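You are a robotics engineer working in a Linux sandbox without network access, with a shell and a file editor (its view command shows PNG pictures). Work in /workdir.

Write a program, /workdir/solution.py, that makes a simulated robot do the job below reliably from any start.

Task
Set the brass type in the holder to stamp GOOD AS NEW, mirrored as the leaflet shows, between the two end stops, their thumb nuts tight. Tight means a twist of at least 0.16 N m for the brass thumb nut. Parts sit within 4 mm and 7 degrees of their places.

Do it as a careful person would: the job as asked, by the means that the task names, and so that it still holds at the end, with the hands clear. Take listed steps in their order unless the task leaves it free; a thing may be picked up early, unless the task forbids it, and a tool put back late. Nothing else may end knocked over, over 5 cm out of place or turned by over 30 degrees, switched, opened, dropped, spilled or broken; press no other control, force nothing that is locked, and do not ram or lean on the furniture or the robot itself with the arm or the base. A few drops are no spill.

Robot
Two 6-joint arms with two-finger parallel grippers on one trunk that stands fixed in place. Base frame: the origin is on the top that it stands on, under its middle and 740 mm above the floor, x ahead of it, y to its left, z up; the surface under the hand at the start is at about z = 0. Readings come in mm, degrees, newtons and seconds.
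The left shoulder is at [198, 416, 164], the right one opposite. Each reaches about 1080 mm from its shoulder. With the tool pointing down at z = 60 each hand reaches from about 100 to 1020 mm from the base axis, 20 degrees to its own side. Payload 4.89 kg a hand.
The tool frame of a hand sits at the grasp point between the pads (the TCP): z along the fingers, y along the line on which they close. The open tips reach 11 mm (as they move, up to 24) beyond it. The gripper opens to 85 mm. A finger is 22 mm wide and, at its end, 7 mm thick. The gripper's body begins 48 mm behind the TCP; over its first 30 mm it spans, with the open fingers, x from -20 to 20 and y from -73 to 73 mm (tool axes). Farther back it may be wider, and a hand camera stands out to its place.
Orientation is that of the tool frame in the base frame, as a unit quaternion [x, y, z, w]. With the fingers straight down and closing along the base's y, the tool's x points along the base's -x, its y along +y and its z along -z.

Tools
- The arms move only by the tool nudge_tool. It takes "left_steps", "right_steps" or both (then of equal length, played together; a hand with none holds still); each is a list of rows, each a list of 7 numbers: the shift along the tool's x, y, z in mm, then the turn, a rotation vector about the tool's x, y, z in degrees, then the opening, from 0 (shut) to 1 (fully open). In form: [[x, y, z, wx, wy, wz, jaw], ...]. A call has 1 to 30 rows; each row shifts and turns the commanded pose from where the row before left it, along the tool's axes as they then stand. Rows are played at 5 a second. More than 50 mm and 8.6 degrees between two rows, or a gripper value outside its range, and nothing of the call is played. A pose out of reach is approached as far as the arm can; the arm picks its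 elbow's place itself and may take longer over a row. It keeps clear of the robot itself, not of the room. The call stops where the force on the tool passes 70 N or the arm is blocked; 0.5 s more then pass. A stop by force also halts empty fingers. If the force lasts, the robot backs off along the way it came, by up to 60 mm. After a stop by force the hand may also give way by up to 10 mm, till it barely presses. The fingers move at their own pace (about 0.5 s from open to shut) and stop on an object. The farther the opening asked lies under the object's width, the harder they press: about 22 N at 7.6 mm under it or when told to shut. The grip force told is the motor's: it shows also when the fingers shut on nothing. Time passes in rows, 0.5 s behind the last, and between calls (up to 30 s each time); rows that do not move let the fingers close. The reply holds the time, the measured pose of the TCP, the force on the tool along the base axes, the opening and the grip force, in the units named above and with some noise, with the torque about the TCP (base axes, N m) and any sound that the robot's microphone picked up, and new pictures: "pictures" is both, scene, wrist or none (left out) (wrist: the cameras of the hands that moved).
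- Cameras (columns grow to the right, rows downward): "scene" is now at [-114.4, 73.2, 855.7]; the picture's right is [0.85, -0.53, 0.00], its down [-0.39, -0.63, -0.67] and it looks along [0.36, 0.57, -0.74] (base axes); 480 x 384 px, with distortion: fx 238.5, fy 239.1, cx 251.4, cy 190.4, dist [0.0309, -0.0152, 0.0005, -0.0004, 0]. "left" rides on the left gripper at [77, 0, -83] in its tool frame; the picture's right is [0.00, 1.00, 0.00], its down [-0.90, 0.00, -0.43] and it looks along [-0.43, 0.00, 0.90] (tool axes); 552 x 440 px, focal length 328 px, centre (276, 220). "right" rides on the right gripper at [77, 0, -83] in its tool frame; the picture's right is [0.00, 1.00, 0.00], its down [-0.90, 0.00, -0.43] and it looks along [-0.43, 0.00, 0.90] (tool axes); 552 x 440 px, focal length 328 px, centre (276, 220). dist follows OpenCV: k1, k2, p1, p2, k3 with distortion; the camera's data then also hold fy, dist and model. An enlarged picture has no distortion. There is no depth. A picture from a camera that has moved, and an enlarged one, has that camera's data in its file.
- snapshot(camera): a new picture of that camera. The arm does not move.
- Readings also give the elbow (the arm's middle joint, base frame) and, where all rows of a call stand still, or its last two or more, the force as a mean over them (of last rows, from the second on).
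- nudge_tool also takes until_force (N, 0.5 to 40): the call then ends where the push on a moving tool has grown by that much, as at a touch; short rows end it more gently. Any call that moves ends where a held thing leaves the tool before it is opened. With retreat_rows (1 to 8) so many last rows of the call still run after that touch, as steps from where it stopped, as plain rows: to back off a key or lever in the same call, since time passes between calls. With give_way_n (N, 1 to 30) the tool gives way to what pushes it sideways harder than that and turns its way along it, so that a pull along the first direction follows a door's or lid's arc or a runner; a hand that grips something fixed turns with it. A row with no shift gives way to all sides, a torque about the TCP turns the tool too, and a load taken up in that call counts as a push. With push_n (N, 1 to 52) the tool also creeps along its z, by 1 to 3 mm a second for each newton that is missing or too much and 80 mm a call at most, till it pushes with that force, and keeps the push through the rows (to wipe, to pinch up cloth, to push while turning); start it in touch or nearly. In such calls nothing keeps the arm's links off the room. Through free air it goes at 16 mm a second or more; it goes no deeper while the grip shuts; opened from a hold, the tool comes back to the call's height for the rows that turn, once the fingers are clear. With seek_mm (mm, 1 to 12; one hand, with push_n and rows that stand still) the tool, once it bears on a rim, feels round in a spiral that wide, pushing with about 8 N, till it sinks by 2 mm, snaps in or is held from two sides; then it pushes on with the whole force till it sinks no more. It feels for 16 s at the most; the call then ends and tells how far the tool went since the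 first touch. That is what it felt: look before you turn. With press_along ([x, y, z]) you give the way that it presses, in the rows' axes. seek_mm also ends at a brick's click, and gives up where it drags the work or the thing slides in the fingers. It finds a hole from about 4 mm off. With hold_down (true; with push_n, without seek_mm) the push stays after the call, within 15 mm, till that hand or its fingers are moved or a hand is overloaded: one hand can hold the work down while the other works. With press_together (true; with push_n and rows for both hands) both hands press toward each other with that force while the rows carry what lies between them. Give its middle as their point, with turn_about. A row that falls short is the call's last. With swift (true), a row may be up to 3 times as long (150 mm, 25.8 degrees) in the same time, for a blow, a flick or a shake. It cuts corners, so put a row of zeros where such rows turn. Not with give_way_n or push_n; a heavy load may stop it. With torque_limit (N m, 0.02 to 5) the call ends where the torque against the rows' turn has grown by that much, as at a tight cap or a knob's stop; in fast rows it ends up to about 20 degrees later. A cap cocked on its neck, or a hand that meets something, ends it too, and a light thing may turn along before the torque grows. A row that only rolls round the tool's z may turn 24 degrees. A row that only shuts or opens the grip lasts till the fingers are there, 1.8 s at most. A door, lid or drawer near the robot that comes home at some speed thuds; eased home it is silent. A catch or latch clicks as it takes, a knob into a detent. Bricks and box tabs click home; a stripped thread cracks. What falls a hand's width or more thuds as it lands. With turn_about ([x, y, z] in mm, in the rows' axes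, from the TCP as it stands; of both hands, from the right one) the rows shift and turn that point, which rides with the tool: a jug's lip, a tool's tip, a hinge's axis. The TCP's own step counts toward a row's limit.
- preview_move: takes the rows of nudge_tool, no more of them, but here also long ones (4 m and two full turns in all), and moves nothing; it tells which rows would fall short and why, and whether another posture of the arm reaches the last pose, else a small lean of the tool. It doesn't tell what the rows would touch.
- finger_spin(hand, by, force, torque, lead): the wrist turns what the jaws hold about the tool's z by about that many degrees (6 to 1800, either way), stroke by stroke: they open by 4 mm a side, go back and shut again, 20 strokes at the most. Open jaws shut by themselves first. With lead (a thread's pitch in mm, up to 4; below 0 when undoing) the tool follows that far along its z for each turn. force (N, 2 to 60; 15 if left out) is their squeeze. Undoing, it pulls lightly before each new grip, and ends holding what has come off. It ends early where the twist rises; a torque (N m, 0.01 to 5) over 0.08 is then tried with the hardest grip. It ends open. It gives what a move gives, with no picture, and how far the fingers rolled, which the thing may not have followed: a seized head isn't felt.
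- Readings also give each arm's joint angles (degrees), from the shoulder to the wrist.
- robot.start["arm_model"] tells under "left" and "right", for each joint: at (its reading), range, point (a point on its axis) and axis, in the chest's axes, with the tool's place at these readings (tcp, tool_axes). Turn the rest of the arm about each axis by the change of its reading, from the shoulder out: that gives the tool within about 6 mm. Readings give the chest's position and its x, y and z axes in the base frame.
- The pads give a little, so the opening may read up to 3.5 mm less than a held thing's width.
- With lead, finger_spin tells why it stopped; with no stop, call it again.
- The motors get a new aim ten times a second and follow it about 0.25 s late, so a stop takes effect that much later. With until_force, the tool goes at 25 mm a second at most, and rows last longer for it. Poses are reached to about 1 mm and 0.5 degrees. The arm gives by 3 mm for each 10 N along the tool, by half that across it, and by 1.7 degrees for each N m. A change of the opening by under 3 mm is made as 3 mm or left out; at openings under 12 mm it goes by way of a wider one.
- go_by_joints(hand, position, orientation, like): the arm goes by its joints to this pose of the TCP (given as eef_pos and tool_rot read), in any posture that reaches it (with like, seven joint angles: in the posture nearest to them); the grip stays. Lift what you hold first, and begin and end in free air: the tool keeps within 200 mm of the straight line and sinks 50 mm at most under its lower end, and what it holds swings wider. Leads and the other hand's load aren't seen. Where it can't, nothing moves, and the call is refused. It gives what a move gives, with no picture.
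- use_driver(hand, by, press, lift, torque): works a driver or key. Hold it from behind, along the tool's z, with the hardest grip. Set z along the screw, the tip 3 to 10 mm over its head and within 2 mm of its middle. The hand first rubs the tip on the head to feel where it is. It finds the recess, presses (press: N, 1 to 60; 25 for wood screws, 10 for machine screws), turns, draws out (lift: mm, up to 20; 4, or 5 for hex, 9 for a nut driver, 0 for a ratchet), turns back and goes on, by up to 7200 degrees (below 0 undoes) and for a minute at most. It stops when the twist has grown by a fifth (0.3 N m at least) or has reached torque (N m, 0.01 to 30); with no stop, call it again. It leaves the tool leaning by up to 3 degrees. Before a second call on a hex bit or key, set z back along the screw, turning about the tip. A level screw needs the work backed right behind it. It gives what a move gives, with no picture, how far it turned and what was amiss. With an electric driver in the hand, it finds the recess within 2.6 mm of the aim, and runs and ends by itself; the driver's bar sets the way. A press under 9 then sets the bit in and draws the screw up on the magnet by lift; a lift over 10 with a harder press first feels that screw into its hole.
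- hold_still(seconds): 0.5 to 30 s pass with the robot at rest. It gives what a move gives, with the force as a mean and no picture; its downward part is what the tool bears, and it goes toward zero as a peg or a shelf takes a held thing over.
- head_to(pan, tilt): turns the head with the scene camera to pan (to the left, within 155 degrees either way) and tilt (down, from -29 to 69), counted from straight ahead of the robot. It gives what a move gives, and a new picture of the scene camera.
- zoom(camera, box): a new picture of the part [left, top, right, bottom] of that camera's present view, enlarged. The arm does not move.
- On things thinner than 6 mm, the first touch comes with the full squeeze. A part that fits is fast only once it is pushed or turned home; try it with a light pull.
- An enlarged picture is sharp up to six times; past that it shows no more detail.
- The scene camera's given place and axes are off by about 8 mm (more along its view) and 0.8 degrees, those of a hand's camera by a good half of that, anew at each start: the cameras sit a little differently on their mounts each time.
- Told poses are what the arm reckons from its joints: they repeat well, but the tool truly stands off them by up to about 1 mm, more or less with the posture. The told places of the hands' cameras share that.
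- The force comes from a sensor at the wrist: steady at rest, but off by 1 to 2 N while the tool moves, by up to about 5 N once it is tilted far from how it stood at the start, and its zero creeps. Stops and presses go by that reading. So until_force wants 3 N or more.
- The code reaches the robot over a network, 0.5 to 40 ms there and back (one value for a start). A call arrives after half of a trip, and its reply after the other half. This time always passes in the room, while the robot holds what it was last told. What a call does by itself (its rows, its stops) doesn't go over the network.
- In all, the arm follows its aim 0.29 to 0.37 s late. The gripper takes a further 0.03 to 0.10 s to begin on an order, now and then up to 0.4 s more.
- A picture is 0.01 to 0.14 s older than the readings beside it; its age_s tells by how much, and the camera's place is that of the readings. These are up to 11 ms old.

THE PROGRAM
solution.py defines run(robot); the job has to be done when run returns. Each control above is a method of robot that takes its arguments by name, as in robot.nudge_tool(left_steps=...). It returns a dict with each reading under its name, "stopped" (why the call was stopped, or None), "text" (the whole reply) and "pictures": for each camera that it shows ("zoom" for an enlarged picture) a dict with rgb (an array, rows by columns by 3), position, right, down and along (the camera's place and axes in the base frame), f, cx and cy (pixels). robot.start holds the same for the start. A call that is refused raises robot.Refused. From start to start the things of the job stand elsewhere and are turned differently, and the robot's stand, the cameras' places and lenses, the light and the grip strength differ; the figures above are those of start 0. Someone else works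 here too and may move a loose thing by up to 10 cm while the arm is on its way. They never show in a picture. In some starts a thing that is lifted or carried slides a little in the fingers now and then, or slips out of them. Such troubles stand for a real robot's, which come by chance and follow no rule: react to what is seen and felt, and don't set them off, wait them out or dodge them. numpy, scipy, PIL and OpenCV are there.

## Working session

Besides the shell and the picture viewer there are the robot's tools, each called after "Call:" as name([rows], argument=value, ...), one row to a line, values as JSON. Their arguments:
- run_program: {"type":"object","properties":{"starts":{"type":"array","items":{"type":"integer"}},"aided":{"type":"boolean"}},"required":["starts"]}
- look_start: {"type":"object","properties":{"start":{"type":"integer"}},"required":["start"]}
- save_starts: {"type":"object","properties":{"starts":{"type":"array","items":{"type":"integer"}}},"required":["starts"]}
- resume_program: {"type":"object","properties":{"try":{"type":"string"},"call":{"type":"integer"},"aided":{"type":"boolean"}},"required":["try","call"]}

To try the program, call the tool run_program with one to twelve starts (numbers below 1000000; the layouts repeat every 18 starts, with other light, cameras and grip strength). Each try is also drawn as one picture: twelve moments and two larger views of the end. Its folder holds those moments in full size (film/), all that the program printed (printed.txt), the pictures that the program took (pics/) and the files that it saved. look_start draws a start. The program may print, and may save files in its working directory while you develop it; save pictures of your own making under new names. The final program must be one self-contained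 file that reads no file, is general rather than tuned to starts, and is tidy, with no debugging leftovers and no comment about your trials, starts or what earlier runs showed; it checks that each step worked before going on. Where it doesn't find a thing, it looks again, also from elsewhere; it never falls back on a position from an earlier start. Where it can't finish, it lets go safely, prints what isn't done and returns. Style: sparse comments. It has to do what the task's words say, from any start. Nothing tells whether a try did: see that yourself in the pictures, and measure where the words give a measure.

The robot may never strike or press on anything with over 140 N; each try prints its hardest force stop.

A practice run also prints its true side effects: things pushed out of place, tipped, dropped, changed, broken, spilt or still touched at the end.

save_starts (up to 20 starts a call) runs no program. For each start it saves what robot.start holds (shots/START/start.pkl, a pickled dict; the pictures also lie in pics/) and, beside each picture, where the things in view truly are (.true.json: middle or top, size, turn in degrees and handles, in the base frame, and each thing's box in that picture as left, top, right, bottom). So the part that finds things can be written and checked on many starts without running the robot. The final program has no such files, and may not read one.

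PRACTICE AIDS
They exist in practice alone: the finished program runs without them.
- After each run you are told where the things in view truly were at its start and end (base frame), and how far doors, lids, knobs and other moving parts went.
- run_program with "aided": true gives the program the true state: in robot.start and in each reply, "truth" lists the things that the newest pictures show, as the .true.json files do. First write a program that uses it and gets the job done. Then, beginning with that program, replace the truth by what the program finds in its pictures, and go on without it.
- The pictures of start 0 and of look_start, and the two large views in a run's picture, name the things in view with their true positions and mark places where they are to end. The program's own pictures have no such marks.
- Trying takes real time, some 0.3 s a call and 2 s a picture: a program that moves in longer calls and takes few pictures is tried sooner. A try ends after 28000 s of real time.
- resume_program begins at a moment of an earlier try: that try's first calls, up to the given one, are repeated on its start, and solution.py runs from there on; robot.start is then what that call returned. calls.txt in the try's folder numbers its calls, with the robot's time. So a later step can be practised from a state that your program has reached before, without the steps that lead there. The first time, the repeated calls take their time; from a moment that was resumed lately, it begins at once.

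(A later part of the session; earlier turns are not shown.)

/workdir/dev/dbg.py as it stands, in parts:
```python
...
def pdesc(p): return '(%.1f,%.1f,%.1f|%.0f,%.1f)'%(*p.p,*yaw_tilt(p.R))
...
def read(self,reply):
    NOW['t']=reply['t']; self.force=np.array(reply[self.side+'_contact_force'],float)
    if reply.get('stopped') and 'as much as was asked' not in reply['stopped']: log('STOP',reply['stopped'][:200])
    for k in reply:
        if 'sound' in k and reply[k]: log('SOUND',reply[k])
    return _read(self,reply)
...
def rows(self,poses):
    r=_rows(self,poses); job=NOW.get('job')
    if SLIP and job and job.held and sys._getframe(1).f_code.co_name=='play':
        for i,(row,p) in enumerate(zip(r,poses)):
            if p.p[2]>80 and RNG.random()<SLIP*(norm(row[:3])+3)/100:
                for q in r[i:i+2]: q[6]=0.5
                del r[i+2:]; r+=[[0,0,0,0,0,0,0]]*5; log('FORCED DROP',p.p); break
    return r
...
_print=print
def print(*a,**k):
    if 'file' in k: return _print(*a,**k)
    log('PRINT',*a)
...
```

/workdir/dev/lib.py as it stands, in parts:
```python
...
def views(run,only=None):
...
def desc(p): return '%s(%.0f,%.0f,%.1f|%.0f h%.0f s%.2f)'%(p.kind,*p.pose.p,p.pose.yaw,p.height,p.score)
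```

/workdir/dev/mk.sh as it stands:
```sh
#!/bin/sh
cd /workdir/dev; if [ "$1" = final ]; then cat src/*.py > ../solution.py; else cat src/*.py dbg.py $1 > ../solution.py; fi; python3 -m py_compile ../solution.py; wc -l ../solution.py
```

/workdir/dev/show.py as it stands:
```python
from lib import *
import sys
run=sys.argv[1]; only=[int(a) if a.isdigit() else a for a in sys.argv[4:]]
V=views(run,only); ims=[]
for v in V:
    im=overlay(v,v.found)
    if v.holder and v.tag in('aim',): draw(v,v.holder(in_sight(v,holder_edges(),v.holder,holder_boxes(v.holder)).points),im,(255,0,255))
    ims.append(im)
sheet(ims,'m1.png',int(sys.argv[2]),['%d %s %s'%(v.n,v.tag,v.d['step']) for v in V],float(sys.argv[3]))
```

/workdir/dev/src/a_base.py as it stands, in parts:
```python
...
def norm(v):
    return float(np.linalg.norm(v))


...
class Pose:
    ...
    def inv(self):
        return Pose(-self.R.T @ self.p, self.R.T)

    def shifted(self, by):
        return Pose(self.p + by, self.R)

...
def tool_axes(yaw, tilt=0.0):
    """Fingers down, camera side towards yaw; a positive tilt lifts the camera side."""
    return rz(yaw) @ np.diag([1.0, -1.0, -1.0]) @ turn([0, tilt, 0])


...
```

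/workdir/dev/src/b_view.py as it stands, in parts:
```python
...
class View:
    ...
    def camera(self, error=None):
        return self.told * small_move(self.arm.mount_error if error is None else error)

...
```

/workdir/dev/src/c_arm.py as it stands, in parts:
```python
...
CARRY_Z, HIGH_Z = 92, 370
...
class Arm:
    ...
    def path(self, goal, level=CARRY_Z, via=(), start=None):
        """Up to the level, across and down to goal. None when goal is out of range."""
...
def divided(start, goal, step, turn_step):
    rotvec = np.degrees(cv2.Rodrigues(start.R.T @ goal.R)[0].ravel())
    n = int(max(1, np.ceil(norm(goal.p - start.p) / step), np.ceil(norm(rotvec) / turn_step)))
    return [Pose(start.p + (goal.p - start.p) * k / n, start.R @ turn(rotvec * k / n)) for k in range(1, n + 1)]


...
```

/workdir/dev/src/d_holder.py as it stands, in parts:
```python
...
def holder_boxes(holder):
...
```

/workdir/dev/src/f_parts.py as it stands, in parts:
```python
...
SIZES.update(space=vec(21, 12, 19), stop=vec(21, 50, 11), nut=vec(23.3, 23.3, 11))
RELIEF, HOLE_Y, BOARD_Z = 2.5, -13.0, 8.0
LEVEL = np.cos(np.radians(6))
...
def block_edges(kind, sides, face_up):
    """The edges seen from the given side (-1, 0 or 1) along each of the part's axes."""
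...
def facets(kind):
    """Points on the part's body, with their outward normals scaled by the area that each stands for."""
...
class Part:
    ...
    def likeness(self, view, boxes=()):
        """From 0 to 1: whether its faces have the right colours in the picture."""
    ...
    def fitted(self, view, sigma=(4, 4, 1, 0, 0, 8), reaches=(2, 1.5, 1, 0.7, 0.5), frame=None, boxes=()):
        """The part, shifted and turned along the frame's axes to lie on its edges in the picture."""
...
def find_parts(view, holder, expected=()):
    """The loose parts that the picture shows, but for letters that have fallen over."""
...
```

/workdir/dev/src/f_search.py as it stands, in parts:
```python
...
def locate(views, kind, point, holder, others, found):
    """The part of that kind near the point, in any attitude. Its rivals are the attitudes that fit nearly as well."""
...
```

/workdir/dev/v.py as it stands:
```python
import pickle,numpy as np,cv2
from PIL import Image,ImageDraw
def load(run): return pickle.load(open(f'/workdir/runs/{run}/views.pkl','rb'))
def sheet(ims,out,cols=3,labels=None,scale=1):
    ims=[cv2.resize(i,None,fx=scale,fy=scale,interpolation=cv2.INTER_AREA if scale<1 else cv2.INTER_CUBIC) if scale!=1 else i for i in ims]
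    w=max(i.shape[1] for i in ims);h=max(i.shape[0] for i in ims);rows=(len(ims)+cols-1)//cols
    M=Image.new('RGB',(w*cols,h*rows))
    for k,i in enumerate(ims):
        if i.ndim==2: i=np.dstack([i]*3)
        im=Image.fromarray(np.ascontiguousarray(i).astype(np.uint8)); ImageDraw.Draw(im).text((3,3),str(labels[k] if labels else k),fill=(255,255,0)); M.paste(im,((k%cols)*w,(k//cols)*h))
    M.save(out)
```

Call:
run_program(starts=[134,136,137,138,139,140,141])

```text
start 134: the program ran to its end; ended at 838 s after 495 calls; force stops 0; side effects: none; picture: runs/034_start134/film.png
truly, at the start (base frame, mm): letter g type middle [315.0, 336.0, 20.0], turned -93.0 degrees; letter o type middle [235.0, -172.0, 20.0], turned -100.0 degrees; letter o type middle [372.0, 386.0, 20.0], turned -93.0 degrees; letter d type middle [297.0, -129.0, 20.0], turned -100.0 degrees; blank type space middle [119.0, 250.0, 10.0], turned -124.0 degrees; letter a type middle [264.0, 393.0, 20.0], turned -93.0 degrees; letter s type middle [341.0, -191.0, 20.0], turned -100.0 degrees; letter n type middle [261.0, 339.0, 20.0], turned -93.0 degrees; letter e type middle [288.0, -182.0, 20.0], turned -100.0 degrees; letter w type middle [305.0, 403.0, 20.0], turned 138.0 degrees; black end stop middle [427.0, -2.0, 6.0], turned -112.0 degrees; black end stop middle [419.0, 176.0, 6.0], turned 100.0 degrees; brass thumb nut middle [356.0, 180.0, 6.0], turned -10.0 degrees; brass thumb nut middle [406.0, 119.0, 6.0], turned -77.0 degrees; letter l type middle [404.0, -148.0, 20.0], turned -100.0 degrees; leaflet middle [585.0, 139.0, 133.0], turned -90.0 degrees
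truly, at the end (base frame, mm): letter g type middle [259.0, 14.0, 34.0], turned -90.0 degrees; letter o type middle [259.0, 34.0, 34.0], turned -90.0 degrees; letter o type middle [259.0, 54.0, 34.0], turned 90.0 degrees; letter d type middle [259.0, 73.0, 34.0], turned -90.0 degrees; blank type space middle [259.0, 131.0, 32.0], turned -90.0 degrees; letter a type middle [259.0, 103.0, 34.0], turned -90.0 degrees; letter s type middle [259.0, 118.0, 34.0], turned -90.0 degrees; blank type space middle [259.0, 88.0, 32.0], turned -90.0 degrees; letter n type middle [259.0, 146.0, 34.0], turned -90.0 degrees; letter e type middle [259.0, 162.0, 34.0], turned -90.0 degrees; letter w type middle [259.0, 181.0, 34.0], turned -90.0 degrees; black end stop middle [259.0, -20.0, 27.0], turned -90.0 degrees; black end stop middle [259.0, 220.0, 27.0], turned 90.0 degrees; brass thumb nut middle [259.0, 233.0, 38.0], turned 29.0 degrees; brass thumb nut middle [259.0, -33.0, 38.0], turned -20.0 degrees; letter m type middle [244.0, -119.0, 20.0], turned -100.0 degrees

start 136: the program ran to its end; ended at 12432 s after 8032 calls; force stops 0; side effects: none; picture: runs/034_start136/film.png
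truly, at the start (base frame, mm): letter g type middle [250.0, 355.0, 20.0], turned -79.0 degrees; letter o type middle [234.0, -186.0, 20.0], turned -165.0 degrees; letter o type middle [273.0, 427.0, 20.0], turned -149.0 degrees; letter d type middle [294.0, -133.0, 20.0], turned -91.0 degrees; blank type space middle [317.0, 180.0, 6.0], turned 24.0 degrees; letter a type middle [186.0, 397.0, 20.0], turned -79.0 degrees; letter s type middle [344.0, -212.0, 20.0], turned -39.0 degrees; blank type space middle [433.0, -231.0, 18.0], turned -128.0 degrees; letter n type middle [197.0, 345.0, 20.0], turned -79.0 degrees; letter e type middle [307.0, -193.0, 20.0], turned -96.0 degrees; letter w type middle [239.0, 408.0, 20.0], turned -79.0 degrees; black end stop middle [452.0, 82.0, 6.0], turned -82.0 degrees; black end stop middle [350.0, 251.0, 6.0], turned 105.0 degrees; brass thumb nut middle [363.0, 185.0, 6.0], turned -108.0 degrees; brass thumb nut middle [337.0, 54.0, 6.0], turned 30.0 degrees; leaflet middle [578.0, 52.0, 133.0], turned -90.0 degrees
truly, at the end (base frame, mm): letter g type middle [259.0, 14.0, 34.0], turned -90.0 degrees; letter o type middle [259.0, 54.0, 34.0], turned -90.0 degrees; letter d type middle [259.0, 73.0, 34.0], turned -90.0 degrees; blank type space middle [317.0, 180.0, 6.0], turned 24.0 degrees; letter a type middle [364.0, 63.0, 12.0], turned 180.0 degrees; letter s type middle [344.0, -212.0, 20.0], turned -39.0 degrees; letter n type middle [197.0, 345.0, 20.0], turned -79.0 degrees; letter e type middle [307.0, -193.0, 20.0], turned -96.0 degrees; letter w type middle [239.0, 408.0, 20.0], turned -79.0 degrees; black end stop middle [452.0, 82.0, 6.0], turned -82.0 degrees; black end stop middle [259.0, -20.0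, 28.0], turned -90.0 degrees; brass thumb nut middle [259.0, -33.0, 38.0], turned -39.0 degrees; brass thumb nut middle [337.0, 54.0, 6.0], turned 30.0 degrees; pale heel lift middle [319.0, -379.0, 5.0], turned -88.0 degrees; new heel lift middle [229.0, -379.0, 5.0], turned -96.0 degrees; dark heel lift middle [319.0, -294.0, 5.0], turned -80.0 degrees

start 137: the program ran to its end; ended at 980 s after 505 calls; force stops 0; side effects: none; picture: runs/034_start137/film.png
truly, at the start (base frame, mm): letter g type middle [245.0, 353.0, 20.0], turned -89.0 degrees; letter o type middle [254.0, -189.0, 20.0], turned -95.0 degrees; letter o type middle [298.0, 408.0, 20.0], turned -89.0 degrees; letter d type middle [316.0, -153.0, 20.0], turned -42.0 degrees; blank type space middle [414.0, 110.0, 10.0], turned 29.0 degrees; letter s type middle [362.0, -197.0, 20.0], turned -95.0 degrees; blank type space middle [432.0, 25.0, 10.0], turned -69.0 degrees; letter e type middle [308.0, -193.0, 20.0], turned -95.0 degrees; letter w type middle [244.0, 407.0, 20.0], turned -89.0 degrees; black end stop middle [397.0, 10.0, 6.0], turned 87.0 degrees; black end stop middle [364.0, 222.0, 6.0], turned 97.0 degrees; brass thumb nut middle [335.0, 58.0, 6.0], turned -111.0 degrees; brass thumb nut middle [342.0, 161.0, 6.0], turned -70.0 degrees; leaflet middle [583.0, 100.0, 133.0], turned -90.0 degrees; letter l type middle [420.0, -148.0, 20.0], turned -95.0 degrees; type board middle [337.0, -168.0, 6.0], turned -95.0 degrees
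truly, at the end (base frame, mm): letter g type middle [259.0, 14.0, 34.0], turned -90.0 degrees; letter o type middle [259.0, 34.0, 34.0], turned -90.0 degrees; letter o type middle [259.0, 54.0, 34.0], turned -90.0 degrees; letter d type middle [259.0, 73.0, 34.0], turned -90.0 degrees; blank type space middle [259.0, 88.0, 32.0], turned 90.0 degrees; letter a type middle [259.0, 103.0, 34.0], turned -90.0 degrees; letter s type middle [259.0, 118.0, 34.0], turned -90.0 degrees; blank type space middle [259.0, 131.0, 32.0], turned -90.0 degrees; letter n type middle [259.0, 145.0, 34.0], turned -90.0 degrees; letter e type middle [259.0, 161.0, 34.0], turned -90.0 degrees; letter w type middle [259.0, 181.0, 34.0], turned -90.0 degrees; black end stop middle [259.0, 220.0, 28.0], turned 90.0 degrees; black end stop middle [259.0, -21.0, 28.0], turned -90.0 degrees; brass thumb nut middle [259.0, 233.0, 38.0], turned -36.0 degrees; brass thumb nut middle [259.0, -33.0, 38.0], turned 10.0 degrees; letter m type middle [258.0, -135.0, 20.0], turned -95.0 degrees

start 138: the program ran to its end; ended at 993 s after 1000 calls; force stops 0; side effects: none; picture: runs/034_start138/film.png
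truly, at the start (base frame, mm): letter g type middle [298.0, 370.0, 20.0], turned -82.0 degrees; letter o type middle [249.0, -176.0, 20.0], turned -83.0 degrees; letter o type middle [344.0, 431.0, 20.0], turned -82.0 degrees; letter d type middle [296.0, -116.0, 20.0], turned -83.0 degrees; letter s type middle [356.0, -164.0, 20.0], turned -83.0 degrees; blank type space middle [337.0, -252.0, 10.0], turned 143.0 degrees; letter n type middle [244.0, 363.0, 20.0], turned -82.0 degrees; letter e type middle [286.0, -156.0, 20.0], turned -178.0 degrees; letter w type middle [290.0, 423.0, 20.0], turned -82.0 degrees; black end stop middle [420.0, 4.0, 6.0], turned 1.0 degrees; black end stop middle [395.0, 219.0, 6.0], turned -177.0 degrees; brass thumb nut middle [423.0, 103.0, 6.0], turned -83.0 degrees; brass thumb nut middle [388.0, 150.0, 6.0], turned 100.0 degrees; leaflet middle [590.0, 92.0, 133.0], turned -95.0 degrees; letter l type middle [403.0, -104.0, 20.0], turned -83.0 degrees; type board middle [326.0, -140.0, 6.0], turned -83.0 degrees
truly, at the end (base frame, mm): letter g type middle [148.0, 217.0, 11.0], turned -68.0 degrees; letter o type middle [249.0, -176.0, 20.0], turned -83.0 degrees; letter o type middle [344.0, 431.0, 20.0], turned -82.0 degrees; letter d type middle [296.0, -116.0, 20.0], turned -83.0 degrees; blank type space middle [282.0, 292.0, 10.0], turned 155.0 degrees; letter a type middle [220.0, 411.0, 20.0], turned 88.0 degrees; letter s type middle [356.0, -164.0, 20.0], turned -83.0 degrees; blank type space middle [337.0, -252.0, 10.0], turned 143.0 degrees; letter n type middle [244.0, 363.0, 20.0], turned -82.0 degrees; letter e type middle [286.0, -156.0, 20.0], turned -178.0 degrees; letter w type middle [290.0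, 423.0, 20.0], turned -82.0 degrees; black end stop middle [382.0, -56.0, 11.0], turned -81.0 degrees; black end stop middle [309.0, -21.0, 28.0], turned -90.0 degrees; brass thumb nut middle [423.0, 103.0, 6.0], turned -83.0 degrees; brass thumb nut middle [309.0, -33.0, 38.0], turned 176.0 degrees; letter i type middle [351.0, 377.0, 20.0], turned -82.0 degrees

start 139: the program ran to its end; ended at 541 s after 529 calls; force stops 0; side effects: none; picture: runs/034_start139/film.png
truly, at the start (base frame, mm): letter g type middle [268.0, 343.0, 20.0], turned -1.0 degrees; letter o type middle [224.0, -176.0, 20.0], turned -99.0 degrees; letter o type middle [303.0, 394.0, 20.0], turned 29.0 degrees; letter d type middle [287.0, -131.0, 20.0], turned -99.0 degrees; letter s type middle [331.0, -193.0, 20.0], turned -99.0 degrees; letter n type middle [221.0, 342.0, 20.0], turned -93.0 degrees; letter e type middle [278.0, -184.0, 20.0], turned -99.0 degrees; letter w type middle [251.0, 405.0, 20.0], turned -84.0 degrees; black end stop middle [341.0, 8.0, 6.0], turned 176.0 degrees; black end stop middle [422.0, 172.0, 6.0], turned -176.0 degrees; brass thumb nut middle [331.0, 171.0, 6.0], turned -68.0 degrees; brass thumb nut middle [369.0, 91.0, 6.0], turned -8.0 degrees; leaflet middle [576.0, 69.0, 133.0], turned -88.0 degrees; letter i type middle [311.0, 357.0, 20.0], turned -84.0 degrees; type board middle [281.0, 381.0, 6.0], turned -84.0 degrees; black rubber heel tip middle [409.0, -379.0, 5.0], turned -90.0 degrees
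truly, at the end (base frame, mm): letter g type middle [259.0, 15.0, 34.0], turned -90.0 degrees; letter o type middle [259.0, 34.0, 34.0], turned -90.0 degrees; letter o type middle [259.0, 54.0, 34.0], turned 90.0 degrees; letter d type middle [259.0, 73.0, 34.0], turned -90.0 degrees; blank type space middle [259.0, 89.0, 32.0], turned -90.0 degrees; letter a type middle [197.0, 399.0, 20.0], turned -84.0 degrees; letter n type middle [221.0, 342.0, 20.0], turned -93.0 degrees; letter w type middle [251.0, 405.0, 20.0], turned -84.0 degrees; black end stop middle [259.0, -21.0, 28.0], turned -90.0 degrees; black end stop middle [422.0, 172.0, 6.0], turned -176.0 degrees; brass thumb nut middle [259.0, -33.0, 38.0], turned -5.0 degrees; brass thumb nut middle [369.0, 91.0, 6.0], turned -8.0 degrees; type board middle [281.0, 381.0, 6.0], turned -84.0 degrees; letter i type middle [311.0, 357.0, 20.0], turned -84.0 degrees; sample board middle [204.0, 655.0, 8.0], turned -90.0 degrees; black leather sample middle [272.0, 655.0, 19.0], turned -90.0 degrees

start 140: the program ran to its end; ended at 991 s after 612 calls; force stops 0; side effects: none; picture: runs/034_start140/film.png
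truly, at the start (base frame, mm): letter g type middle [176.0, 841.0, 20.0], turned -82.0 degrees; letter o type middle [215.0, 316.0, 20.0], turned -94.0 degrees; letter o type middle [221.0, 902.0, 20.0], turned -82.0 degrees; letter d type middle [273.0, 366.0, 20.0], turned -94.0 degrees; blank type space middle [176.0, 687.0, 10.0], turned 67.0 degrees; letter a type middle [115.0, 887.0, 20.0], turned -82.0 degrees; letter s type middle [323.0, 308.0, 20.0], turned -94.0 degrees; blank type space middle [345.0, 686.0, 10.0], turned 121.0 degrees; letter n type middle [122.0, 834.0, 20.0], turned -82.0 degrees; letter e type middle [281.0, 325.0, 20.0], turned -51.0 degrees; letter w type middle [168.0, 895.0, 20.0], turned -82.0 degrees; black end stop middle [398.0, 728.0, 6.0], turned 113.0 degrees; brass thumb nut middle [391.0, 570.0, 6.0], turned -113.0 degrees; brass thumb nut middle [330.0, 600.0, 6.0], turned -52.0 degrees; letter i type middle [229.0, 849.0, 20.0], turned -82.0 degrees; type board middle [199.0, 872.0, 6.0], turned -82.0 degrees
truly, at the end (base frame, mm): letter g type middle [259.0, 514.0, 34.0], turned -90.0 degrees; letter o type middle [259.0, 554.0, 34.0], turned 90.0 degrees; letter o type middle [259.0, 534.0, 34.0], turned -90.0 degrees; letter d type middle [259.0, 573.0, 34.0], turned -90.0 degrees; blank type space middle [259.0, 588.0, 32.0], turned 90.0 degrees; letter a type middle [259.0, 603.0, 34.0], turned -90.0 degrees; letter s type middle [259.0, 619.0, 34.0], turned -90.0 degrees; blank type space middle [259.0, 632.0, 32.0], turned 90.0 degrees; brass thumb nut middle [259.0, 733.0, 38.0], turned -28.0 degrees; type board middle [298.0, 337.0, 6.0], turned -94.0 degrees; leaflet middle [569.0, 677.0, 133.0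], turned -86.0 degrees; dark heel lift middle [319.0, 206.0, 5.0], turned -80.0 degrees; cracked heel lift middle [229.0, 206.0, 5.0], turned -78.0 degrees; type board middle [198.0, 872.0, 6.0], turned -82.0 degrees; pale heel lift middle [319.0, 121.0, 5.0], turned -88.0 degrees; new heel lift middle [229.0, 121.0, 5.0], turned -96.0 degrees

start 141: the program ran to its end; ended at 866 s after 517 calls; force stops 0; side effects: none; picture: runs/034_start141/film.png
truly, at the start (base frame, mm): letter g type middle [226.0, 609.0, 20.0], turned 161.0 degrees; letter o type middle [151.0, 131.0, 20.0], turned -115.0 degrees; letter o type middle [257.0, 656.0, 20.0], turned -79.0 degrees; letter d type middle [236.0, 137.0, 20.0], turned -129.0 degrees; letter a type middle [155.0, 647.0, 20.0], turned 108.0 degrees; letter s type middle [249.0, 86.0, 20.0], turned -115.0 degrees; blank type space middle [446.0, 339.0, 10.0], turned 23.0 degrees; letter e type middle [209.0, 91.0, 20.0], turned 35.0 degrees; letter w type middle [215.0, 654.0, 20.0], turned -121.0 degrees; black end stop middle [450.0, 197.0, 6.0], turned -78.0 degrees; black end stop middle [415.0, 494.0, 6.0], turned 82.0 degrees; brass thumb nut middle [435.0, 294.0, 6.0], turned -76.0 degrees; knurled cap nut middle [269.0, 823.0, 15.0], turned -90.0 degrees; brass binding bar middle [349.0, 823.0, 12.0], turned -90.0 degrees; dark heel lift middle [369.0, -44.0, 5.0], turned -80.0 degrees; letter l type middle [321.0, 113.0, 20.0], turned -115.0 degrees
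truly, at the end (base frame, mm): letter g type middle [309.0, 264.0, 34.0], turned -90.0 degrees; letter o type middle [309.0, 284.0, 34.0], turned -90.0 degrees; letter o type middle [309.0, 304.0, 34.0], turned 90.0 degrees; letter d type middle [309.0, 323.0, 34.0], turned -90.0 degrees; blank type space middle [309.0, 382.0, 32.0], turned -90.0 degrees; letter a type middle [309.0, 352.0, 34.0], turned -90.0 degrees; letter s type middle [309.0, 369.0, 34.0], turned -90.0 degrees; blank type space middle [309.0, 338.0, 32.0], turned 90.0 degrees; letter n type middle [309.0, 396.0, 34.0], turned -90.0 degrees; letter w type middle [309.0, 431.0, 34.0], turned -90.0 degrees; black end stop middle [309.0, 230.0, 28.0], turned -90.0 degrees; black end stop middle [309.0, 470.0, 28.0], turned 90.0 degrees; brass thumb nut middle [309.0, 483.0, 38.0], turned -45.0 degrees; brass thumb nut middle [309.0, 217.0, 38.0], turned -130.0 degrees; letter l type middle [321.0, 113.0, 20.0], turned -115.0 degrees; letter m type middle [174.0, 180.0, 20.0], turned -115.0 degrees
```

```bash
cd /workdir/dev; for s in 138 139; do echo "=== $s"; grep -E "FAILED|PRINT|locate|search|SOUND|Error|check .* False|seek|end real|== step" ../runs/034_start$s/log.txt | cut -c1-150 | awk '{k=$0; sub(/^ *[0-9]+ /,"",k); if(c[k]++<2) print}' | head -32; done
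```

```text
=== 138
  71 == step 0stop
  90 PRINT the stop slipped out of the fingers
  98 search stop [334.1 -62.1  66.9] -> stop(383.9,-55.6,5.8|11 h11 s1.00)
 130 == step 1nut
 158 seek [309.2 -32.   65.7]
 316 == step 2G
 329 PRINT the G slipped out of the fingers
 338 search G [297.3 369.7  67.2] -> G(299.5,364.1,19.8|19 h23 s1.00)
 355 PRINT the G slipped out of the fingers
 382 locate v74-77 [165.8 223.   14. ] G(165.1,223.5,9.9|-163 h23 s0.80) tilt 180
 382 locate v74-77 [165.8 223.   14. ] space(165.2,223.5,15.5|-145 h13 s0.62) tilt 91
 382 locate v74-77 [165.8 223.   14. ] nut(165.5,221.8,15.1|-89 h25 s0.22) tilt 56
 382 search G [246.6 152.5  68.1] -> G(165.1,223.5,9.9|-163 h23 s1.00)
 400 FAILED take the grip on the G is wrong
 400 PRINT the grip on the G is wrong
 414 locate v81-84 [164.5 222.9  10.1] G(164.5,223.3,9.7|-162 h23 s0.83) tilt 180
 414 locate v81-84 [164.5 222.9  10.1] space(164.6,223.3,15.3|-131 h13 s0.60) tilt 89
 414 locate v81-84 [164.5 222.9  10.1] nut(164.7,221.6,15.3|17 h25 s0.20) tilt 56
 434 FAILED take the grip on the G is wrong
 434 PRINT the grip on the G is wrong
 449 locate v88-91 [163.6 222.2  10. ] G(163.6,222.6,9.8|-163 h23 s0.82) tilt 180
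 449 locate v88-91 [163.6 222.2  10. ] space(163.7,222.5,15.5|49 h13 s0.59) tilt 88
 449 locate v88-91 [163.6 222.2  10. ] nut(164.0,221.0,15.3|-27 h25 s0.22) tilt 56
 483 locate v95-98 [163.1 221.9  10. ] G(162.8,222.5,9.5|-162 h23 s0.82) tilt 180
 483 locate v95-98 [163.1 221.9  10. ] space(162.9,222.5,15.2|65 h13 s0.61) tilt 91
 483 locate v95-98 [163.1 221.9  10. ] nut(163.1,220.9,14.9|-258 h25 s0.20) tilt 56
 516 locate v102-105 [161.6 221.5   9.9] G(161.6,221.9,9.9|18 h23 s0.84) tilt 180
 516 locate v102-105 [161.6 221.5   9.9] space(161.8,221.8,15.5|50 h13 s0.60) tilt 92
 516 locate v102-105 [161.6 221.5   9.9] nut(159.9,222.0,11.2|-68 h16 s0.19) tilt 14
 549 locate v109-112 [160.5 221.1  10. ] G(160.5,221.7,9.7|19 h23 s0.83) tilt 180
 549 locate v109-112 [160.5 221.1  10. ] space(160.6,221.7,15.3|-120 h13 s0.62) tilt 91
 549 locate v109-112 [160.5 221.1  10. ] nut(161.0,220.1,15.1|-28 h25 s0.20) tilt 55
=== 139
  64 == step 0stop
  93 == step 1nut
 287 == step 2G
 331 == step 3O
 361 == step 4O
 388 == step 5D
 412 == step 6space
 442 == step 7A
 450 FAILED take the fingers do not get round the A
 450 PRINT the fingers do not get round the A
 459 FAILED park the right arm finds no way to [ 420. -330.  400.]
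 459 PRINT the right arm finds no way to [ 420. -330.  400.]
 460 FAILED park the right arm finds no way to [ 420. -330.  400.]
 460 PRINT the right arm finds no way to [ 420. -330.  400.]
 538 PRINT the A could not be set; not set: A, S, space, N, E, W, stop, nut
 541 end real 581.8 62
```

```bash
cd /workdir/dev; grep -E "FAILED|PRINT|locate|search|SOUND|Error|check .* False|seek|end real|== step" ../runs/034_start136/log.txt | cut -c1-150 | head -40; tail -3 ../runs/034_start136/log.txt | cut -c1-200
```

```text
  69 == step 0stop
 106 == step 1nut
 285 == step 2G
 318 PRINT the G slipped out of the fingers
 357 locate v54-57 [192.5 317.8  14. ] G(191.2,313.5,17.5|-195 h20 s0.72) tilt 92
 357 locate v54-57 [192.5 317.8  14. ] space(192.0,315.6,20.8|-180 h12 s0.42) tilt 91
 357 locate v54-57 [192.5 317.8  14. ] nut(192.2,316.6,20.3|-240 h24 s0.21) tilt 45
 357 search G [197.2 150.5  67.5] -> G(191.2,313.5,17.5|-195 h20 s1.00)
 415 == step 3O
 427 PRINT the O slipped out of the fingers
 464 locate v75-78 [126.2 -47.8  14. ] O(125.6,-49.1,10.7|-269 h21 s0.66) tilt 91
 464 locate v75-78 [126.2 -47.8  14. ] space(125.5,-47.9,15.4|9 h13 s0.52) tilt 90
 464 locate v75-78 [126.2 -47.8  14. ] nut(125.1,-48.4,14.7|-206 h14 s0.20) tilt 8
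 464 search O [196.8 -46.4  67.4] -> O(125.6,-49.1,10.7|-269 h21 s1.00)
 486 FAILED take the fingers do not get round the O
 486 PRINT the fingers do not get round the O
 516 locate v82-85 [125.4 -49.4  10.2] O(125.5,-49.0,11.1|-269 h21 s0.67) tilt 90
 516 locate v82-85 [125.4 -49.4  10.2] space(125.5,-48.0,15.6|-23 h13 s0.51) tilt 91
 516 locate v82-85 [125.4 -49.4  10.2] nut(124.8,-48.4,14.9|1 h15 s0.21) tilt 9
 602 == step 4O
 631 == step 5D
 684 == step 6space
 704 locate v108-111 [ 432.4 -230.9   16.9] space(432.4,-231.1,17.4|-219 h19 s0.74) tilt 0
 704 locate v108-111 [ 432.4 -230.9   16.9] nut(432.7,-231.1,16.6|-130 h24 s0.26) tilt 87
 734 == step 7A
 769 PRINT the A slipped out of the fingers
 808 locate v129-132 [365.   63.2  14. ] A(364.4,62.7,11.5|90 h23 s0.85) tilt 180
 808 locate v129-132 [365.   63.2  14. ] space(365.5,62.8,17.0|18 h13 s0.44) tilt 90
 808 locate v129-132 [365.   63.2  14. ] nut(336.8,53.9,5.9|30 h11 s0.86) tilt 1
 840 locate v133-136 [338.3  55.7  14. ] A(364.3,62.6,11.6|-91 h23 s0.85) tilt 180
 840 locate v133-136 [338.3  55.7  14. ] space(336.7,54.1,5.5|57 h15 s0.22) tilt 87
 840 locate v133-136 [338.3  55.7  14. ] nut(336.7,53.9,5.8|-258 h11 s0.90) tilt 1
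 877 locate v137-140 [320.7 177.   14. ] A(318.8,178.6,4.0|-234 h18 s0.30) tilt 90
 906 locate v141-144 [259.8  88.3  35. ] A(259.3,81.9,34.3|6 h20 s0.42) tilt 89
 906 locate v141-144 [259.8  88.3  35. ] space(258.9,87.7,31.5|-0 h19 s0.49) tilt 0
 906 locate v141-144 [259.8  88.3  35. ] nut(252.5,77.5,32.0|-184 h24 s0.02) tilt 86
 982 locate v169-172 [260.5  59.   35. ] A(257.4,79.5,33.2|-85 h30 s0.20) tilt 159
1013 locate v173-176 [ 330.2 -293.9   14. ] A(321.9,-288.2,14.3|-127 h24 s0.01) tilt 95
1043 locate v177-180 [260.3 -31.2  35. ] A(260.7,-32.7,34.3|-176 h30 s0.16) tilt 79
1083 locate v181-184 [299.8 571.7  14. ] A(298.8,558.0,12.8|-176 h27 s0.33) tilt 119
12426 PRINT no A was found
12426 PRINT the A could not be set; not set: A, S, space, N, E, W, stop, nut
12432 end real 10976.4 3244
```

```bash
cd /workdir/dev; awk '/== step 7A/,0' ../runs/034_start139/log.txt | cut -c1-170 | head -14; echo; awk '/ 382 search G/,0' ../runs/034_start138/log.txt | grep -v "space(\|nut(" | cut -c1-170 | head -14; tail -5 ../runs/034_start138/log.txt | cut -c1-170; python3 show.py 034_start138 3 0.75 74 75 76 77 78 79; cp m1.png m2.png; python3 show.py 034_start139 2 0.75 60 61
```

```text
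 442 == step 7A
 442 plan right  (197.7,402.1,44.3|-83,0.0) 33.0 -> (259.9,108.1,58.3|-90,0.0) 
 442 bar right (197.7,402.1,44.3|-83,0.0)
 442 plan right  (197.7,402.1,44.3|97,0.0) 33.0 -> (259.9,108.1,58.3|90,0.0) 
 442 bar right (197.7,402.1,44.3|97,0.0)
 442 plan right  (198.2,398.1,47.3|7,0.0) 29.0 -> (339.9,50.7,38.9|270,-0.0) DETOUR
 447 look v60 A(198.2,398.1,19.8|7 h23 s0.86) -> A(197.0,399.1,20.1|6 h23 s0.94)
 447 plan right  (197.0,399.1,47.5|6,-0.0) 29.0 -> (339.9,50.7,38.9|270,-0.0) DETOUR
 450 bar right (196.9,399.1,47.5|6,-0.0)
 450 FAILED take the fingers do not get round the A
 450 PRINT the fingers do not get round the A
 451 plan right  (198.0,390.2,44.8|96,20.0) 33.0 -> (339.9,59.7,36.2|270,20.0) DETOUR
 451 bar right (198.0,390.2,44.8|96,20.0)
 452 plan right  (208.6,400.4,45.0|6,-25.0) 29.0 -> (339.9,39.1,36.4|270,-25.0) DETOUR

 382 search G [246.6 152.5  68.1] -> G(165.1,223.5,9.9|-163 h23 s1.00)
 382 plan left  (172.6,225.9,38.6|17,-25.0) 31.0 -> (390.0,75.9,25.1|270,55.0) DETOUR
 390 bar left (172.6,225.9,38.6|17,-25.0)
 390 plan left  (168.5,212.9,33.7|-73,-25.0) 33.0 -> (390.0,70.5,26.4|270,55.0) DETOUR
 392 look v78 G(165.1,223.5,9.9|-163 h23 s1.00) -> G(165.1,223.1,10.0|-163 h23 s1.00)
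 392 plan left  (168.6,212.5,33.8|-73,-25.0) 33.0 -> (390.0,70.5,26.4|270,55.0) DETOUR
 400 FAILED take the grip on the G is wrong
 400 PRINT the grip on the G is wrong
 401 plan left  (168.6,212.5,33.8|-73,-25.0) 33.0 -> (390.0,70.5,26.4|270,55.0) DETOUR
 414 locate v81-84 [164.5 222.9  10.1] G(164.5,223.3,9.7|-162 h23 s0.83) tilt 180
 414 look v84 G(165.1,223.1,10.0|-163 h23 s1.00) -> G(164.5,223.3,9.7|-162 h23 s1.00)
 414 plan left  (168.0,212.8,33.5|-72,-25.0) 33.0 -> (390.0,70.5,26.4|270,55.0) DETOUR
 414 plan left  (168.0,212.8,33.5|-72,-25.0) 33.0 -> (390.0,70.5,26.4|270,55.0) DETOUR
 426 look v85 G(164.5,223.3,9.7|-162 h23 s1.00) -> G(164.4,223.0,9.8|-162 h23 s1.00)
 982 plan left  (152.7,206.6,33.5|-68,-25.0) 33.0 -> (390.0,70.5,26.4|270,55.0) DETOUR
 990 FAILED take the grip on the G is wrong
 990 PRINT the grip on the G is wrong
 990 PRINT the G could not be set; not set: G, O, O, D, space, A, S, space, N, E, W, stop, nut
 993 end real 969.4 206
```

View /workdir/dev/m2.png

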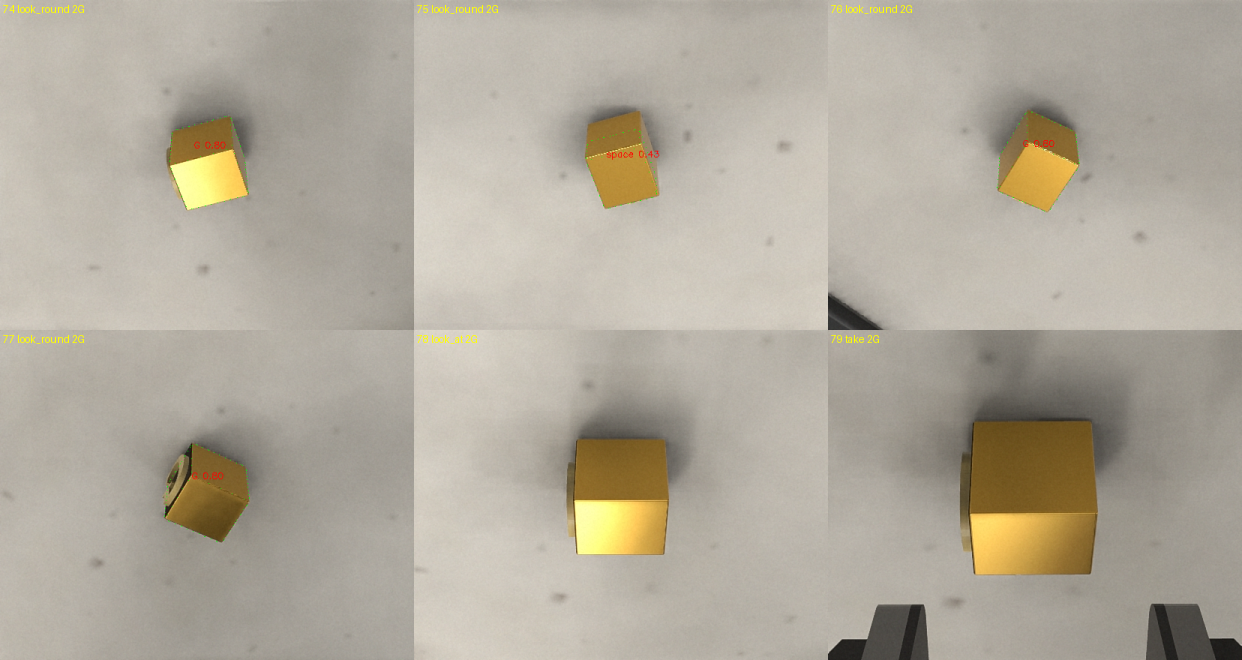

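View /workdir/dev/m1.png

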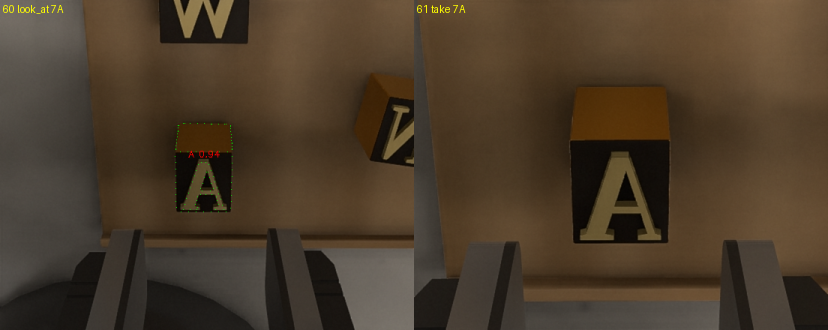

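```bash
cd /workdir/dev; cat > t45.py <<'E'
from lib import *
import sys
V=views(sys.argv[1],list(range(int(sys.argv[2]),int(sys.argv[3])+1))); kind=sys.argv[4]
d=V[0].d; H=V[0].holder; others=[Part(k,Pose(p,R),s) for k,p,R,s in d['others']]
found=[p for v in V[:2] for p in find_parts(v,H)]
part=locate(V,kind,d['p'],H,others,found)
boxes=holder_boxes(H)+[p.box for p in others]; seen=[]
for p in [part]+part.rivals:
    key=tuple(np.round(p.pose.R[:,2]*2))+(round(p.height),)
    if key in seen: continue
    seen.append(key); s=[]
    for v in V:
        q=p.fitted(v,(1,1,0.5,0,0,0),(1,0.7),boxes=boxes); eye=q.pose.inv()(v.camera().p)
        s.append('%.2f/l%.2f/c%.2f'%(q.score,q.likeness(v,boxes),eye[2]/norm(eye)))
    print(desc(p),np.round(p.pose.R[:,2],1),s)
E
python3 t45.py 034_start138 74 77 G; python3 t45.py 034_start138 81 84 G; awk '/ 452 plan/,0' ../runs/034_start139/log.txt | cut -c1-130 | sed -n 2,12p; awk '$2>=447 && $2<=459.6' ../runs/034_start139/calls.txt | awk '{printf "%s:%s:%s ", $1,$2,substr($4,1,5)} END{print ""}' | cut -c1-1200
```

```text
G(165,223,9.9|-163 h23 s0.80) [-0. -0. -1.] ['0.85/l1.00/c-0.83', '0.91/l1.00/c-0.83', '0.83/l1.00/c-0.83', '0.74/l1.00/c-0.83']
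G(166,224,11.1|17 h21 s0.68) [ 1.   0.3 -0. ] ['0.63/l1.00/c-0.16', '0.80/l1.00/c-0.54', '0.72/l1.00/c-0.49', '0.65/l1.00/c0.25']
G(164,223,9.7|-162 h23 s0.83) [-0. -0. -1.] ['0.86/l1.00/c-0.83', '0.93/l1.00/c-0.83', '0.85/l1.00/c-0.83', '0.77/l1.00/c-0.83']
G(165,224,10.9|18 h21 s0.67) [1.  0.3 0. ] ['0.61/l1.00/c-0.17', '0.80/l1.00/c-0.54', '0.73/l1.00/c-0.50', '0.67/l1.00/c0.26']
 452 bar right (208.6,400.4,45.0|6,-25.0)
 454 plan right  (198.2,388.1,43.9|-84,-25.0) 33.0 -> (339.9,39.6,35.3|270,-25.0) DETOUR
 454 bar right (198.2,388.1,43.9|-84,-25.0)
 455 plan right  (212.7,400.8,42.6|186,35.0) 29.0 -> (339.9,66.5,34.0|270,35.0) DETOUR
 455 bar right (212.7,400.8,42.6|186,35.0)
 456 plan right  (198.7,384.1,41.6|96,35.0) 33.0 -> (339.9,65.8,33.0|270,35.0) DETOUR
 456 bar right (198.7,384.1,41.6|96,35.0)
 457 plan right  (216.7,401.2,45.3|186,20.0) 29.0 -> (339.9,30.9,36.7|90,20.0) DETOUR
 457 bar right (216.7,401.2,45.3|186,20.0)
 459 plan left  (208.6,400.4,45.0|6,-25.0) 29.0 -> (339.9,39.1,36.4|270,-25.0) DETOUR
 459 FAILED park the right arm finds no way to [ 420. -330.  400.]
266:447.0:nudge 267:447.0:zoom 268:447.5:previ 269:447.6:previ 270:447.6:previ 271:448.4:nudge 272:448.4:zoom 273:449.4:nudge 274:450.2:nudge 275:451.0:nudge 276:451.5:previ 277:451.5:previ 278:452.3:nudge 279:452.7:previ 280:452.7:previ 281:453.5:nudge 282:453.9:previ 283:453.9:previ 284:454.7:nudge 285:455.2:previ 286:455.2:previ 287:456.0:nudge 288:456.6:previ 289:456.6:previ 290:457.4:nudge 291:457.8:previ 292:457.8:previ 293:458.6:nudge 294:459.2:previ 295:459.2:previ 296:459.2:previ 297:459.2:previ 
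```

```bash
cd /workdir/dev; cat > x9.py <<'E'

def run(robot):
    arm=Arm(robot,'right'); _print(pdesc(arm.pose),arm.width,arm.q)
    def pv(name,poses):
        keep=np.unique(np.linspace(0,len(poses)-1,30).round().astype(int))
        t=robot.preview_move(right_steps=arm.rows([poses[i] for i in keep]))['text']; _print(name,len(poses),t[:330].replace('\n',' | '))
    goal=Pose([420,-330,400],tool_axes(180))
    pv('still',[arm.pose]); pv('low',arm.path(goal,CARRY_Z)); pv('high',arm.path(goal,HIGH_Z))
    away=arm.pose.shifted([100,-20,0])
    pv('away',divided(arm.pose,away,40,8)); pv('away+park',divided(arm.pose,away,40,8)+arm.path(goal,CARRY_Z,start=away))
E
./mk.sh x9.py; cat > t46.py <<'E'
import lib,sys,re,glob,numpy as np
from lib import views,Part,Pose,holder_boxes,fitted_freely
sets=[('034_start138',74,77,'G'),('034_start136',54,57,'G'),('034_start136',75,78,'O'),('034_start136',129,132,'A'),('033_start134',74,77,'A'),('026_start106',92,95,'E'),('026_start107',78,81,'A'),('026_start107',102,105,'S'),('026_start112',108,111,'E'),('027_start114',90,93,'O'),('027_start114',165,168,'E'),('027_start116',93,96,'A')]
for run,a,b,kind in sets:
    V=views(run,list(range(a,b+1))); d=V[0].d; H=V[0].holder; others=[Part(k,Pose(p,R),s) for k,p,R,s in d['others']]; out=[]
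    for rel in (2.5,2.0,1.5):
        lib.RELIEF=rel; lib.block_edges.cache_clear(); lib.facets.cache_clear()
        p=lib.locate(V,kind,d['p'],H,others,[q for v in V[:2] for q in lib.find_parts(v,H)])
        r=next((q for q in p.rivals if q.pose.R[:,2]@p.pose.R[:,2]<.5),None)
        out.append('up%.0f low%.1f s%.2f (%s)'%(p.pose.R[2,2],p.pose.p[2]-p.height/2,p.score,r and 'up%.0f %.2f'%(r.pose.R[2,2],r.score)))
    print(run[9:],kind,' | '.join(out),flush=True)
E
timeout 560 python3 t46.py
```

```text
2185 ../solution.py
138 G up-1 low-1.7 s0.80 (up-0 0.68) | up-0 low0.4 s0.84 (up-1 0.80) | up0 low0.3 s0.84 (up-1 0.76)
136 G up-0 low7.6 s0.72 (None) | up-0 low7.9 s0.81 (None) | up0 low7.9 s0.81 (None)
136 O up-0 low-0.0 s0.66 (up-1 0.45) | up0 low0.1 s0.85 (None) | up-0 low-0.1 s0.83 (None)
136 A up-1 low-0.1 s0.85 (None) | up-1 low0.1 s0.85 (None) | up-1 low0.2 s0.85 (None)
134 A up-0 low0.3 s0.71 (None) | up-0 low0.4 s0.86 (None) | up0 low0.3 s0.80 (None)
106 E up-1 low0.1 s0.85 (None) | up-1 low0.2 s0.85 (None) | up-1 low0.3 s0.82 (None)
107 A up-0 low-0.2 s0.67 (None) | up-0 low0.1 s0.80 (None) | up0 low-0.0 s0.82 (None)
107 S up-1 low0.2 s0.81 (None) | up-1 low0.3 s0.88 (None) | up-1 low0.4 s0.80 (None)
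112 E up-0 low-0.6 s0.66 (None) | up-0 low-0.3 s0.66 (None) | up-0 low-0.2 s0.69 (None)
114 O up-0 low0.5 s0.64 (up-1 0.41) | up0 low0.6 s0.72 (None) | up0 low0.4 s0.69 (None)
114 E up-0 low0.5 s0.73 (up-1 0.60) | up0 low0.7 s0.89 (up-1 0.69) | up0 low0.5 s0.86 (up-1 0.62)
116 A up1 low9.3 s0.85 (None) | up1 low9.1 s0.87 (None) | up1 low9.0 s0.80 (None)
```

Call:
resume_program(try="034_start139", call=293)

```text
start 139: the program crashed; ended at 459 s after 1 calls; force stops 0; side effects: none; picture: runs/035_start139/film.png
truly, at the start (base frame, mm): letter g type middle [268.0, 343.0, 20.0], turned -1.0 degrees; letter o type middle [224.0, -176.0, 20.0], turned -99.0 degrees; letter o type middle [303.0, 394.0, 20.0], turned 29.0 degrees; letter d type middle [287.0, -131.0, 20.0], turned -99.0 degrees; letter s type middle [331.0, -193.0, 20.0], turned -99.0 degrees; letter n type middle [221.0, 342.0, 20.0], turned -93.0 degrees; letter e type middle [278.0, -184.0, 20.0], turned -99.0 degrees; letter w type middle [251.0, 405.0, 20.0], turned -84.0 degrees; black end stop middle [341.0, 8.0, 6.0], turned 176.0 degrees; black end stop middle [422.0, 172.0, 6.0], turned -176.0 degrees; brass thumb nut middle [331.0, 171.0, 6.0], turned -68.0 degrees; brass thumb nut middle [369.0, 91.0, 6.0], turned -8.0 degrees; leaflet middle [576.0, 69.0, 133.0], turned -88.0 degrees; letter i type middle [311.0, 357.0, 20.0], turned -84.0 degrees; type board middle [281.0, 381.0, 6.0], turned -84.0 degrees; black rubber heel tip middle [409.0, -379.0, 5.0], turned -90.0 degrees
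truly, at the end (base frame, mm): letter g type middle [259.0, 15.0, 34.0], turned -90.0 degrees; letter o type middle [259.0, 34.0, 34.0], turned -90.0 degrees; letter o type middle [259.0, 54.0, 34.0], turned 90.0 degrees; letter d type middle [259.0, 73.0, 34.0], turned -90.0 degrees; letter a type middle [197.0, 399.0, 20.0], turned -84.0 degrees; letter n type middle [221.0, 342.0, 20.0], turned -93.0 degrees; letter w type middle [251.0, 405.0, 20.0], turned -84.0 degrees; black end stop middle [259.0, -21.0, 28.0], turned -90.0 degrees; black end stop middle [422.0, 172.0, 6.0], turned -176.0 degrees; type board middle [281.0, 381.0, 6.0], turned -84.0 degrees; letter i type middle [311.0, 357.0, 20.0], turned -84.0 degrees; sample board middle [204.0, 655.0, 8.0], turned -90.0 degrees; black leather sample middle [272.0, 655.0, 19.0], turned -90.0 degrees; brown leather sample middle [289.0, 737.0, 19.0], turned -90.0 degrees
(196.8,398.9,74.7|7,-0.1) 29.1 [  71.2   53.2   51.9  105.2   89.9 -115.3]
still 1 every row is in reach
Traceback (most recent call last):
  File "solution.py", line 2183, in run
    pv('still',[arm.pose]); pv('low',arm.path(goal,CARRY_Z)); pv('high',arm.path(goal,HIGH_Z))
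                            ~~^^^^^^^^^^^^^^^^^^^^^^^^^^^^^^
  File "solution.py", line 2180, in pv
    keep=np.unique(np.linspace(0,len(poses)-1,30).round().astype(int))
                                 ~~~^^^^^^^
TypeError: object of type 'NoneType' has no len()
```

```bash
cd /workdir/dev; sed -i 's/RELIEF, HOLE_Y, BOARD_Z = 2.5,/RELIEF, HOLE_Y, BOARD_Z = 2.0,/' src/f_parts.py; cat > x9.py <<'E'

def run(robot):
    arm=Arm(robot,'right'); _print(pdesc(arm.pose),robot.start.get('stopped'),[l for l in robot.start['text'].split('\n') if ':' not in l[:22] or 'short' in l])
    def pv(name,poses):
        t=robot.preview_move(right_steps=arm.rows(poses))['text']; _print(name,t[:210].replace('\n',' | '))
    for d in ([0,0,17],[0,0,-27],[40,0,0],[40,0,17],[0,-40,0]): pv(d,divided(arm.pose,arm.pose.shifted(d),10,8))
    for d in ([0,0,17],[60,0,0],[0,0,17]):
        r=robot.nudge_tool(right_steps=arm.rows(divided(arm.pose,arm.pose.shifted(d),40,8)+[arm.pose.shifted(d)]*2)); arm.read(r)
        _print(d,pdesc(arm.pose),r['stopped'],[l[:200] for l in r['text'].split('\n') if 'short' in l or 'reach' in l])
E
./mk.sh x9.py
```

```text
2184 ../solution.py
```

Call:
resume_program(try="034_start139", call=293)

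```text
start 139: the program ran to its end; ended at 462 s after 8 calls; force stops 0; side effects: none; picture: runs/036_start139/film.png
truly, at the start (base frame, mm): letter g type middle [268.0, 343.0, 20.0], turned -1.0 degrees; letter o type middle [224.0, -176.0, 20.0], turned -99.0 degrees; letter o type middle [303.0, 394.0, 20.0], turned 29.0 degrees; letter d type middle [287.0, -131.0, 20.0], turned -99.0 degrees; letter s type middle [331.0, -193.0, 20.0], turned -99.0 degrees; letter n type middle [221.0, 342.0, 20.0], turned -93.0 degrees; letter e type middle [278.0, -184.0, 20.0], turned -99.0 degrees; letter w type middle [251.0, 405.0, 20.0], turned -84.0 degrees; black end stop middle [341.0, 8.0, 6.0], turned 176.0 degrees; black end stop middle [422.0, 172.0, 6.0], turned -176.0 degrees; brass thumb nut middle [331.0, 171.0, 6.0], turned -68.0 degrees; brass thumb nut middle [369.0, 91.0, 6.0], turned -8.0 degrees; leaflet middle [576.0, 69.0, 133.0], turned -88.0 degrees; letter i type middle [311.0, 357.0, 20.0], turned -84.0 degrees; type board middle [281.0, 381.0, 6.0], turned -84.0 degrees; black rubber heel tip middle [409.0, -379.0, 5.0], turned -90.0 degrees
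truly, at the end (base frame, mm): letter g type middle [259.0, 15.0, 34.0], turned -90.0 degrees; letter o type middle [259.0, 34.0, 34.0], turned -90.0 degrees; letter o type middle [259.0, 54.0, 34.0], turned 90.0 degrees; letter d type middle [259.0, 73.0, 34.0], turned -90.0 degrees; letter a type middle [197.0, 399.0, 20.0], turned -84.0 degrees; letter n type middle [221.0, 342.0, 20.0], turned -93.0 degrees; letter w type middle [251.0, 405.0, 20.0], turned -84.0 degrees; black end stop middle [422.0, 172.0, 6.0], turned -176.0 degrees; brass thumb nut middle [369.0, 91.0, 6.0], turned -8.0 degrees; type board middle [281.0, 381.0, 6.0], turned -84.0 degrees; letter i type middle [311.0, 357.0, 20.0], turned -84.0 degrees; brass binding bar middle [299.0, 573.0, 12.0], turned -90.0 degrees; knurled cap nut middle [149.0, 573.0, 15.0], turned -90.0 degrees; black leather sample middle [272.0, 655.0, 19.0], turned -90.0 degrees; sample board middle [204.0, 655.0, 8.0], turned -90.0 degrees; brown leather sample middle [289.0, 737.0, 19.0], turned -90.0 degrees
(196.8,398.9,74.7|7,-0.1) None ['right hand out of reach, approached as far as the arm can: row 1 (row 1: the arm would meet the other arm; short by 17.0 mm and 0.0 degrees)', "right joints allow a turn about the tool's z of: [0.0, -30.0]"]
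[0, 0, 17] every row is in reach
[0, 0, -27] right hand would fall short: row 1, 2, 3 (row 1: the arm would meet the other arm; short by 9.0 mm and 0.0 degrees; another posture of the arm reaches the last pose)
[40, 0, 0] every row is in reach
[40, 0, 17] every row is in reach
[0, -40, 0] every row is in reach
[0, 0, 17] (196.8,398.9,74.7|7,-0.1) None ['right hand out of reach, approached as far as the arm can: row 1 (row 1: the arm would meet the other arm; short by 17.0 mm and 0.0 degrees)']
[60, 0, 0] (257.0,398.4,75.2|7,-0.1) None []
[0, 0, 17] (257.1,398.6,92.3|7,-0.1) None []
```

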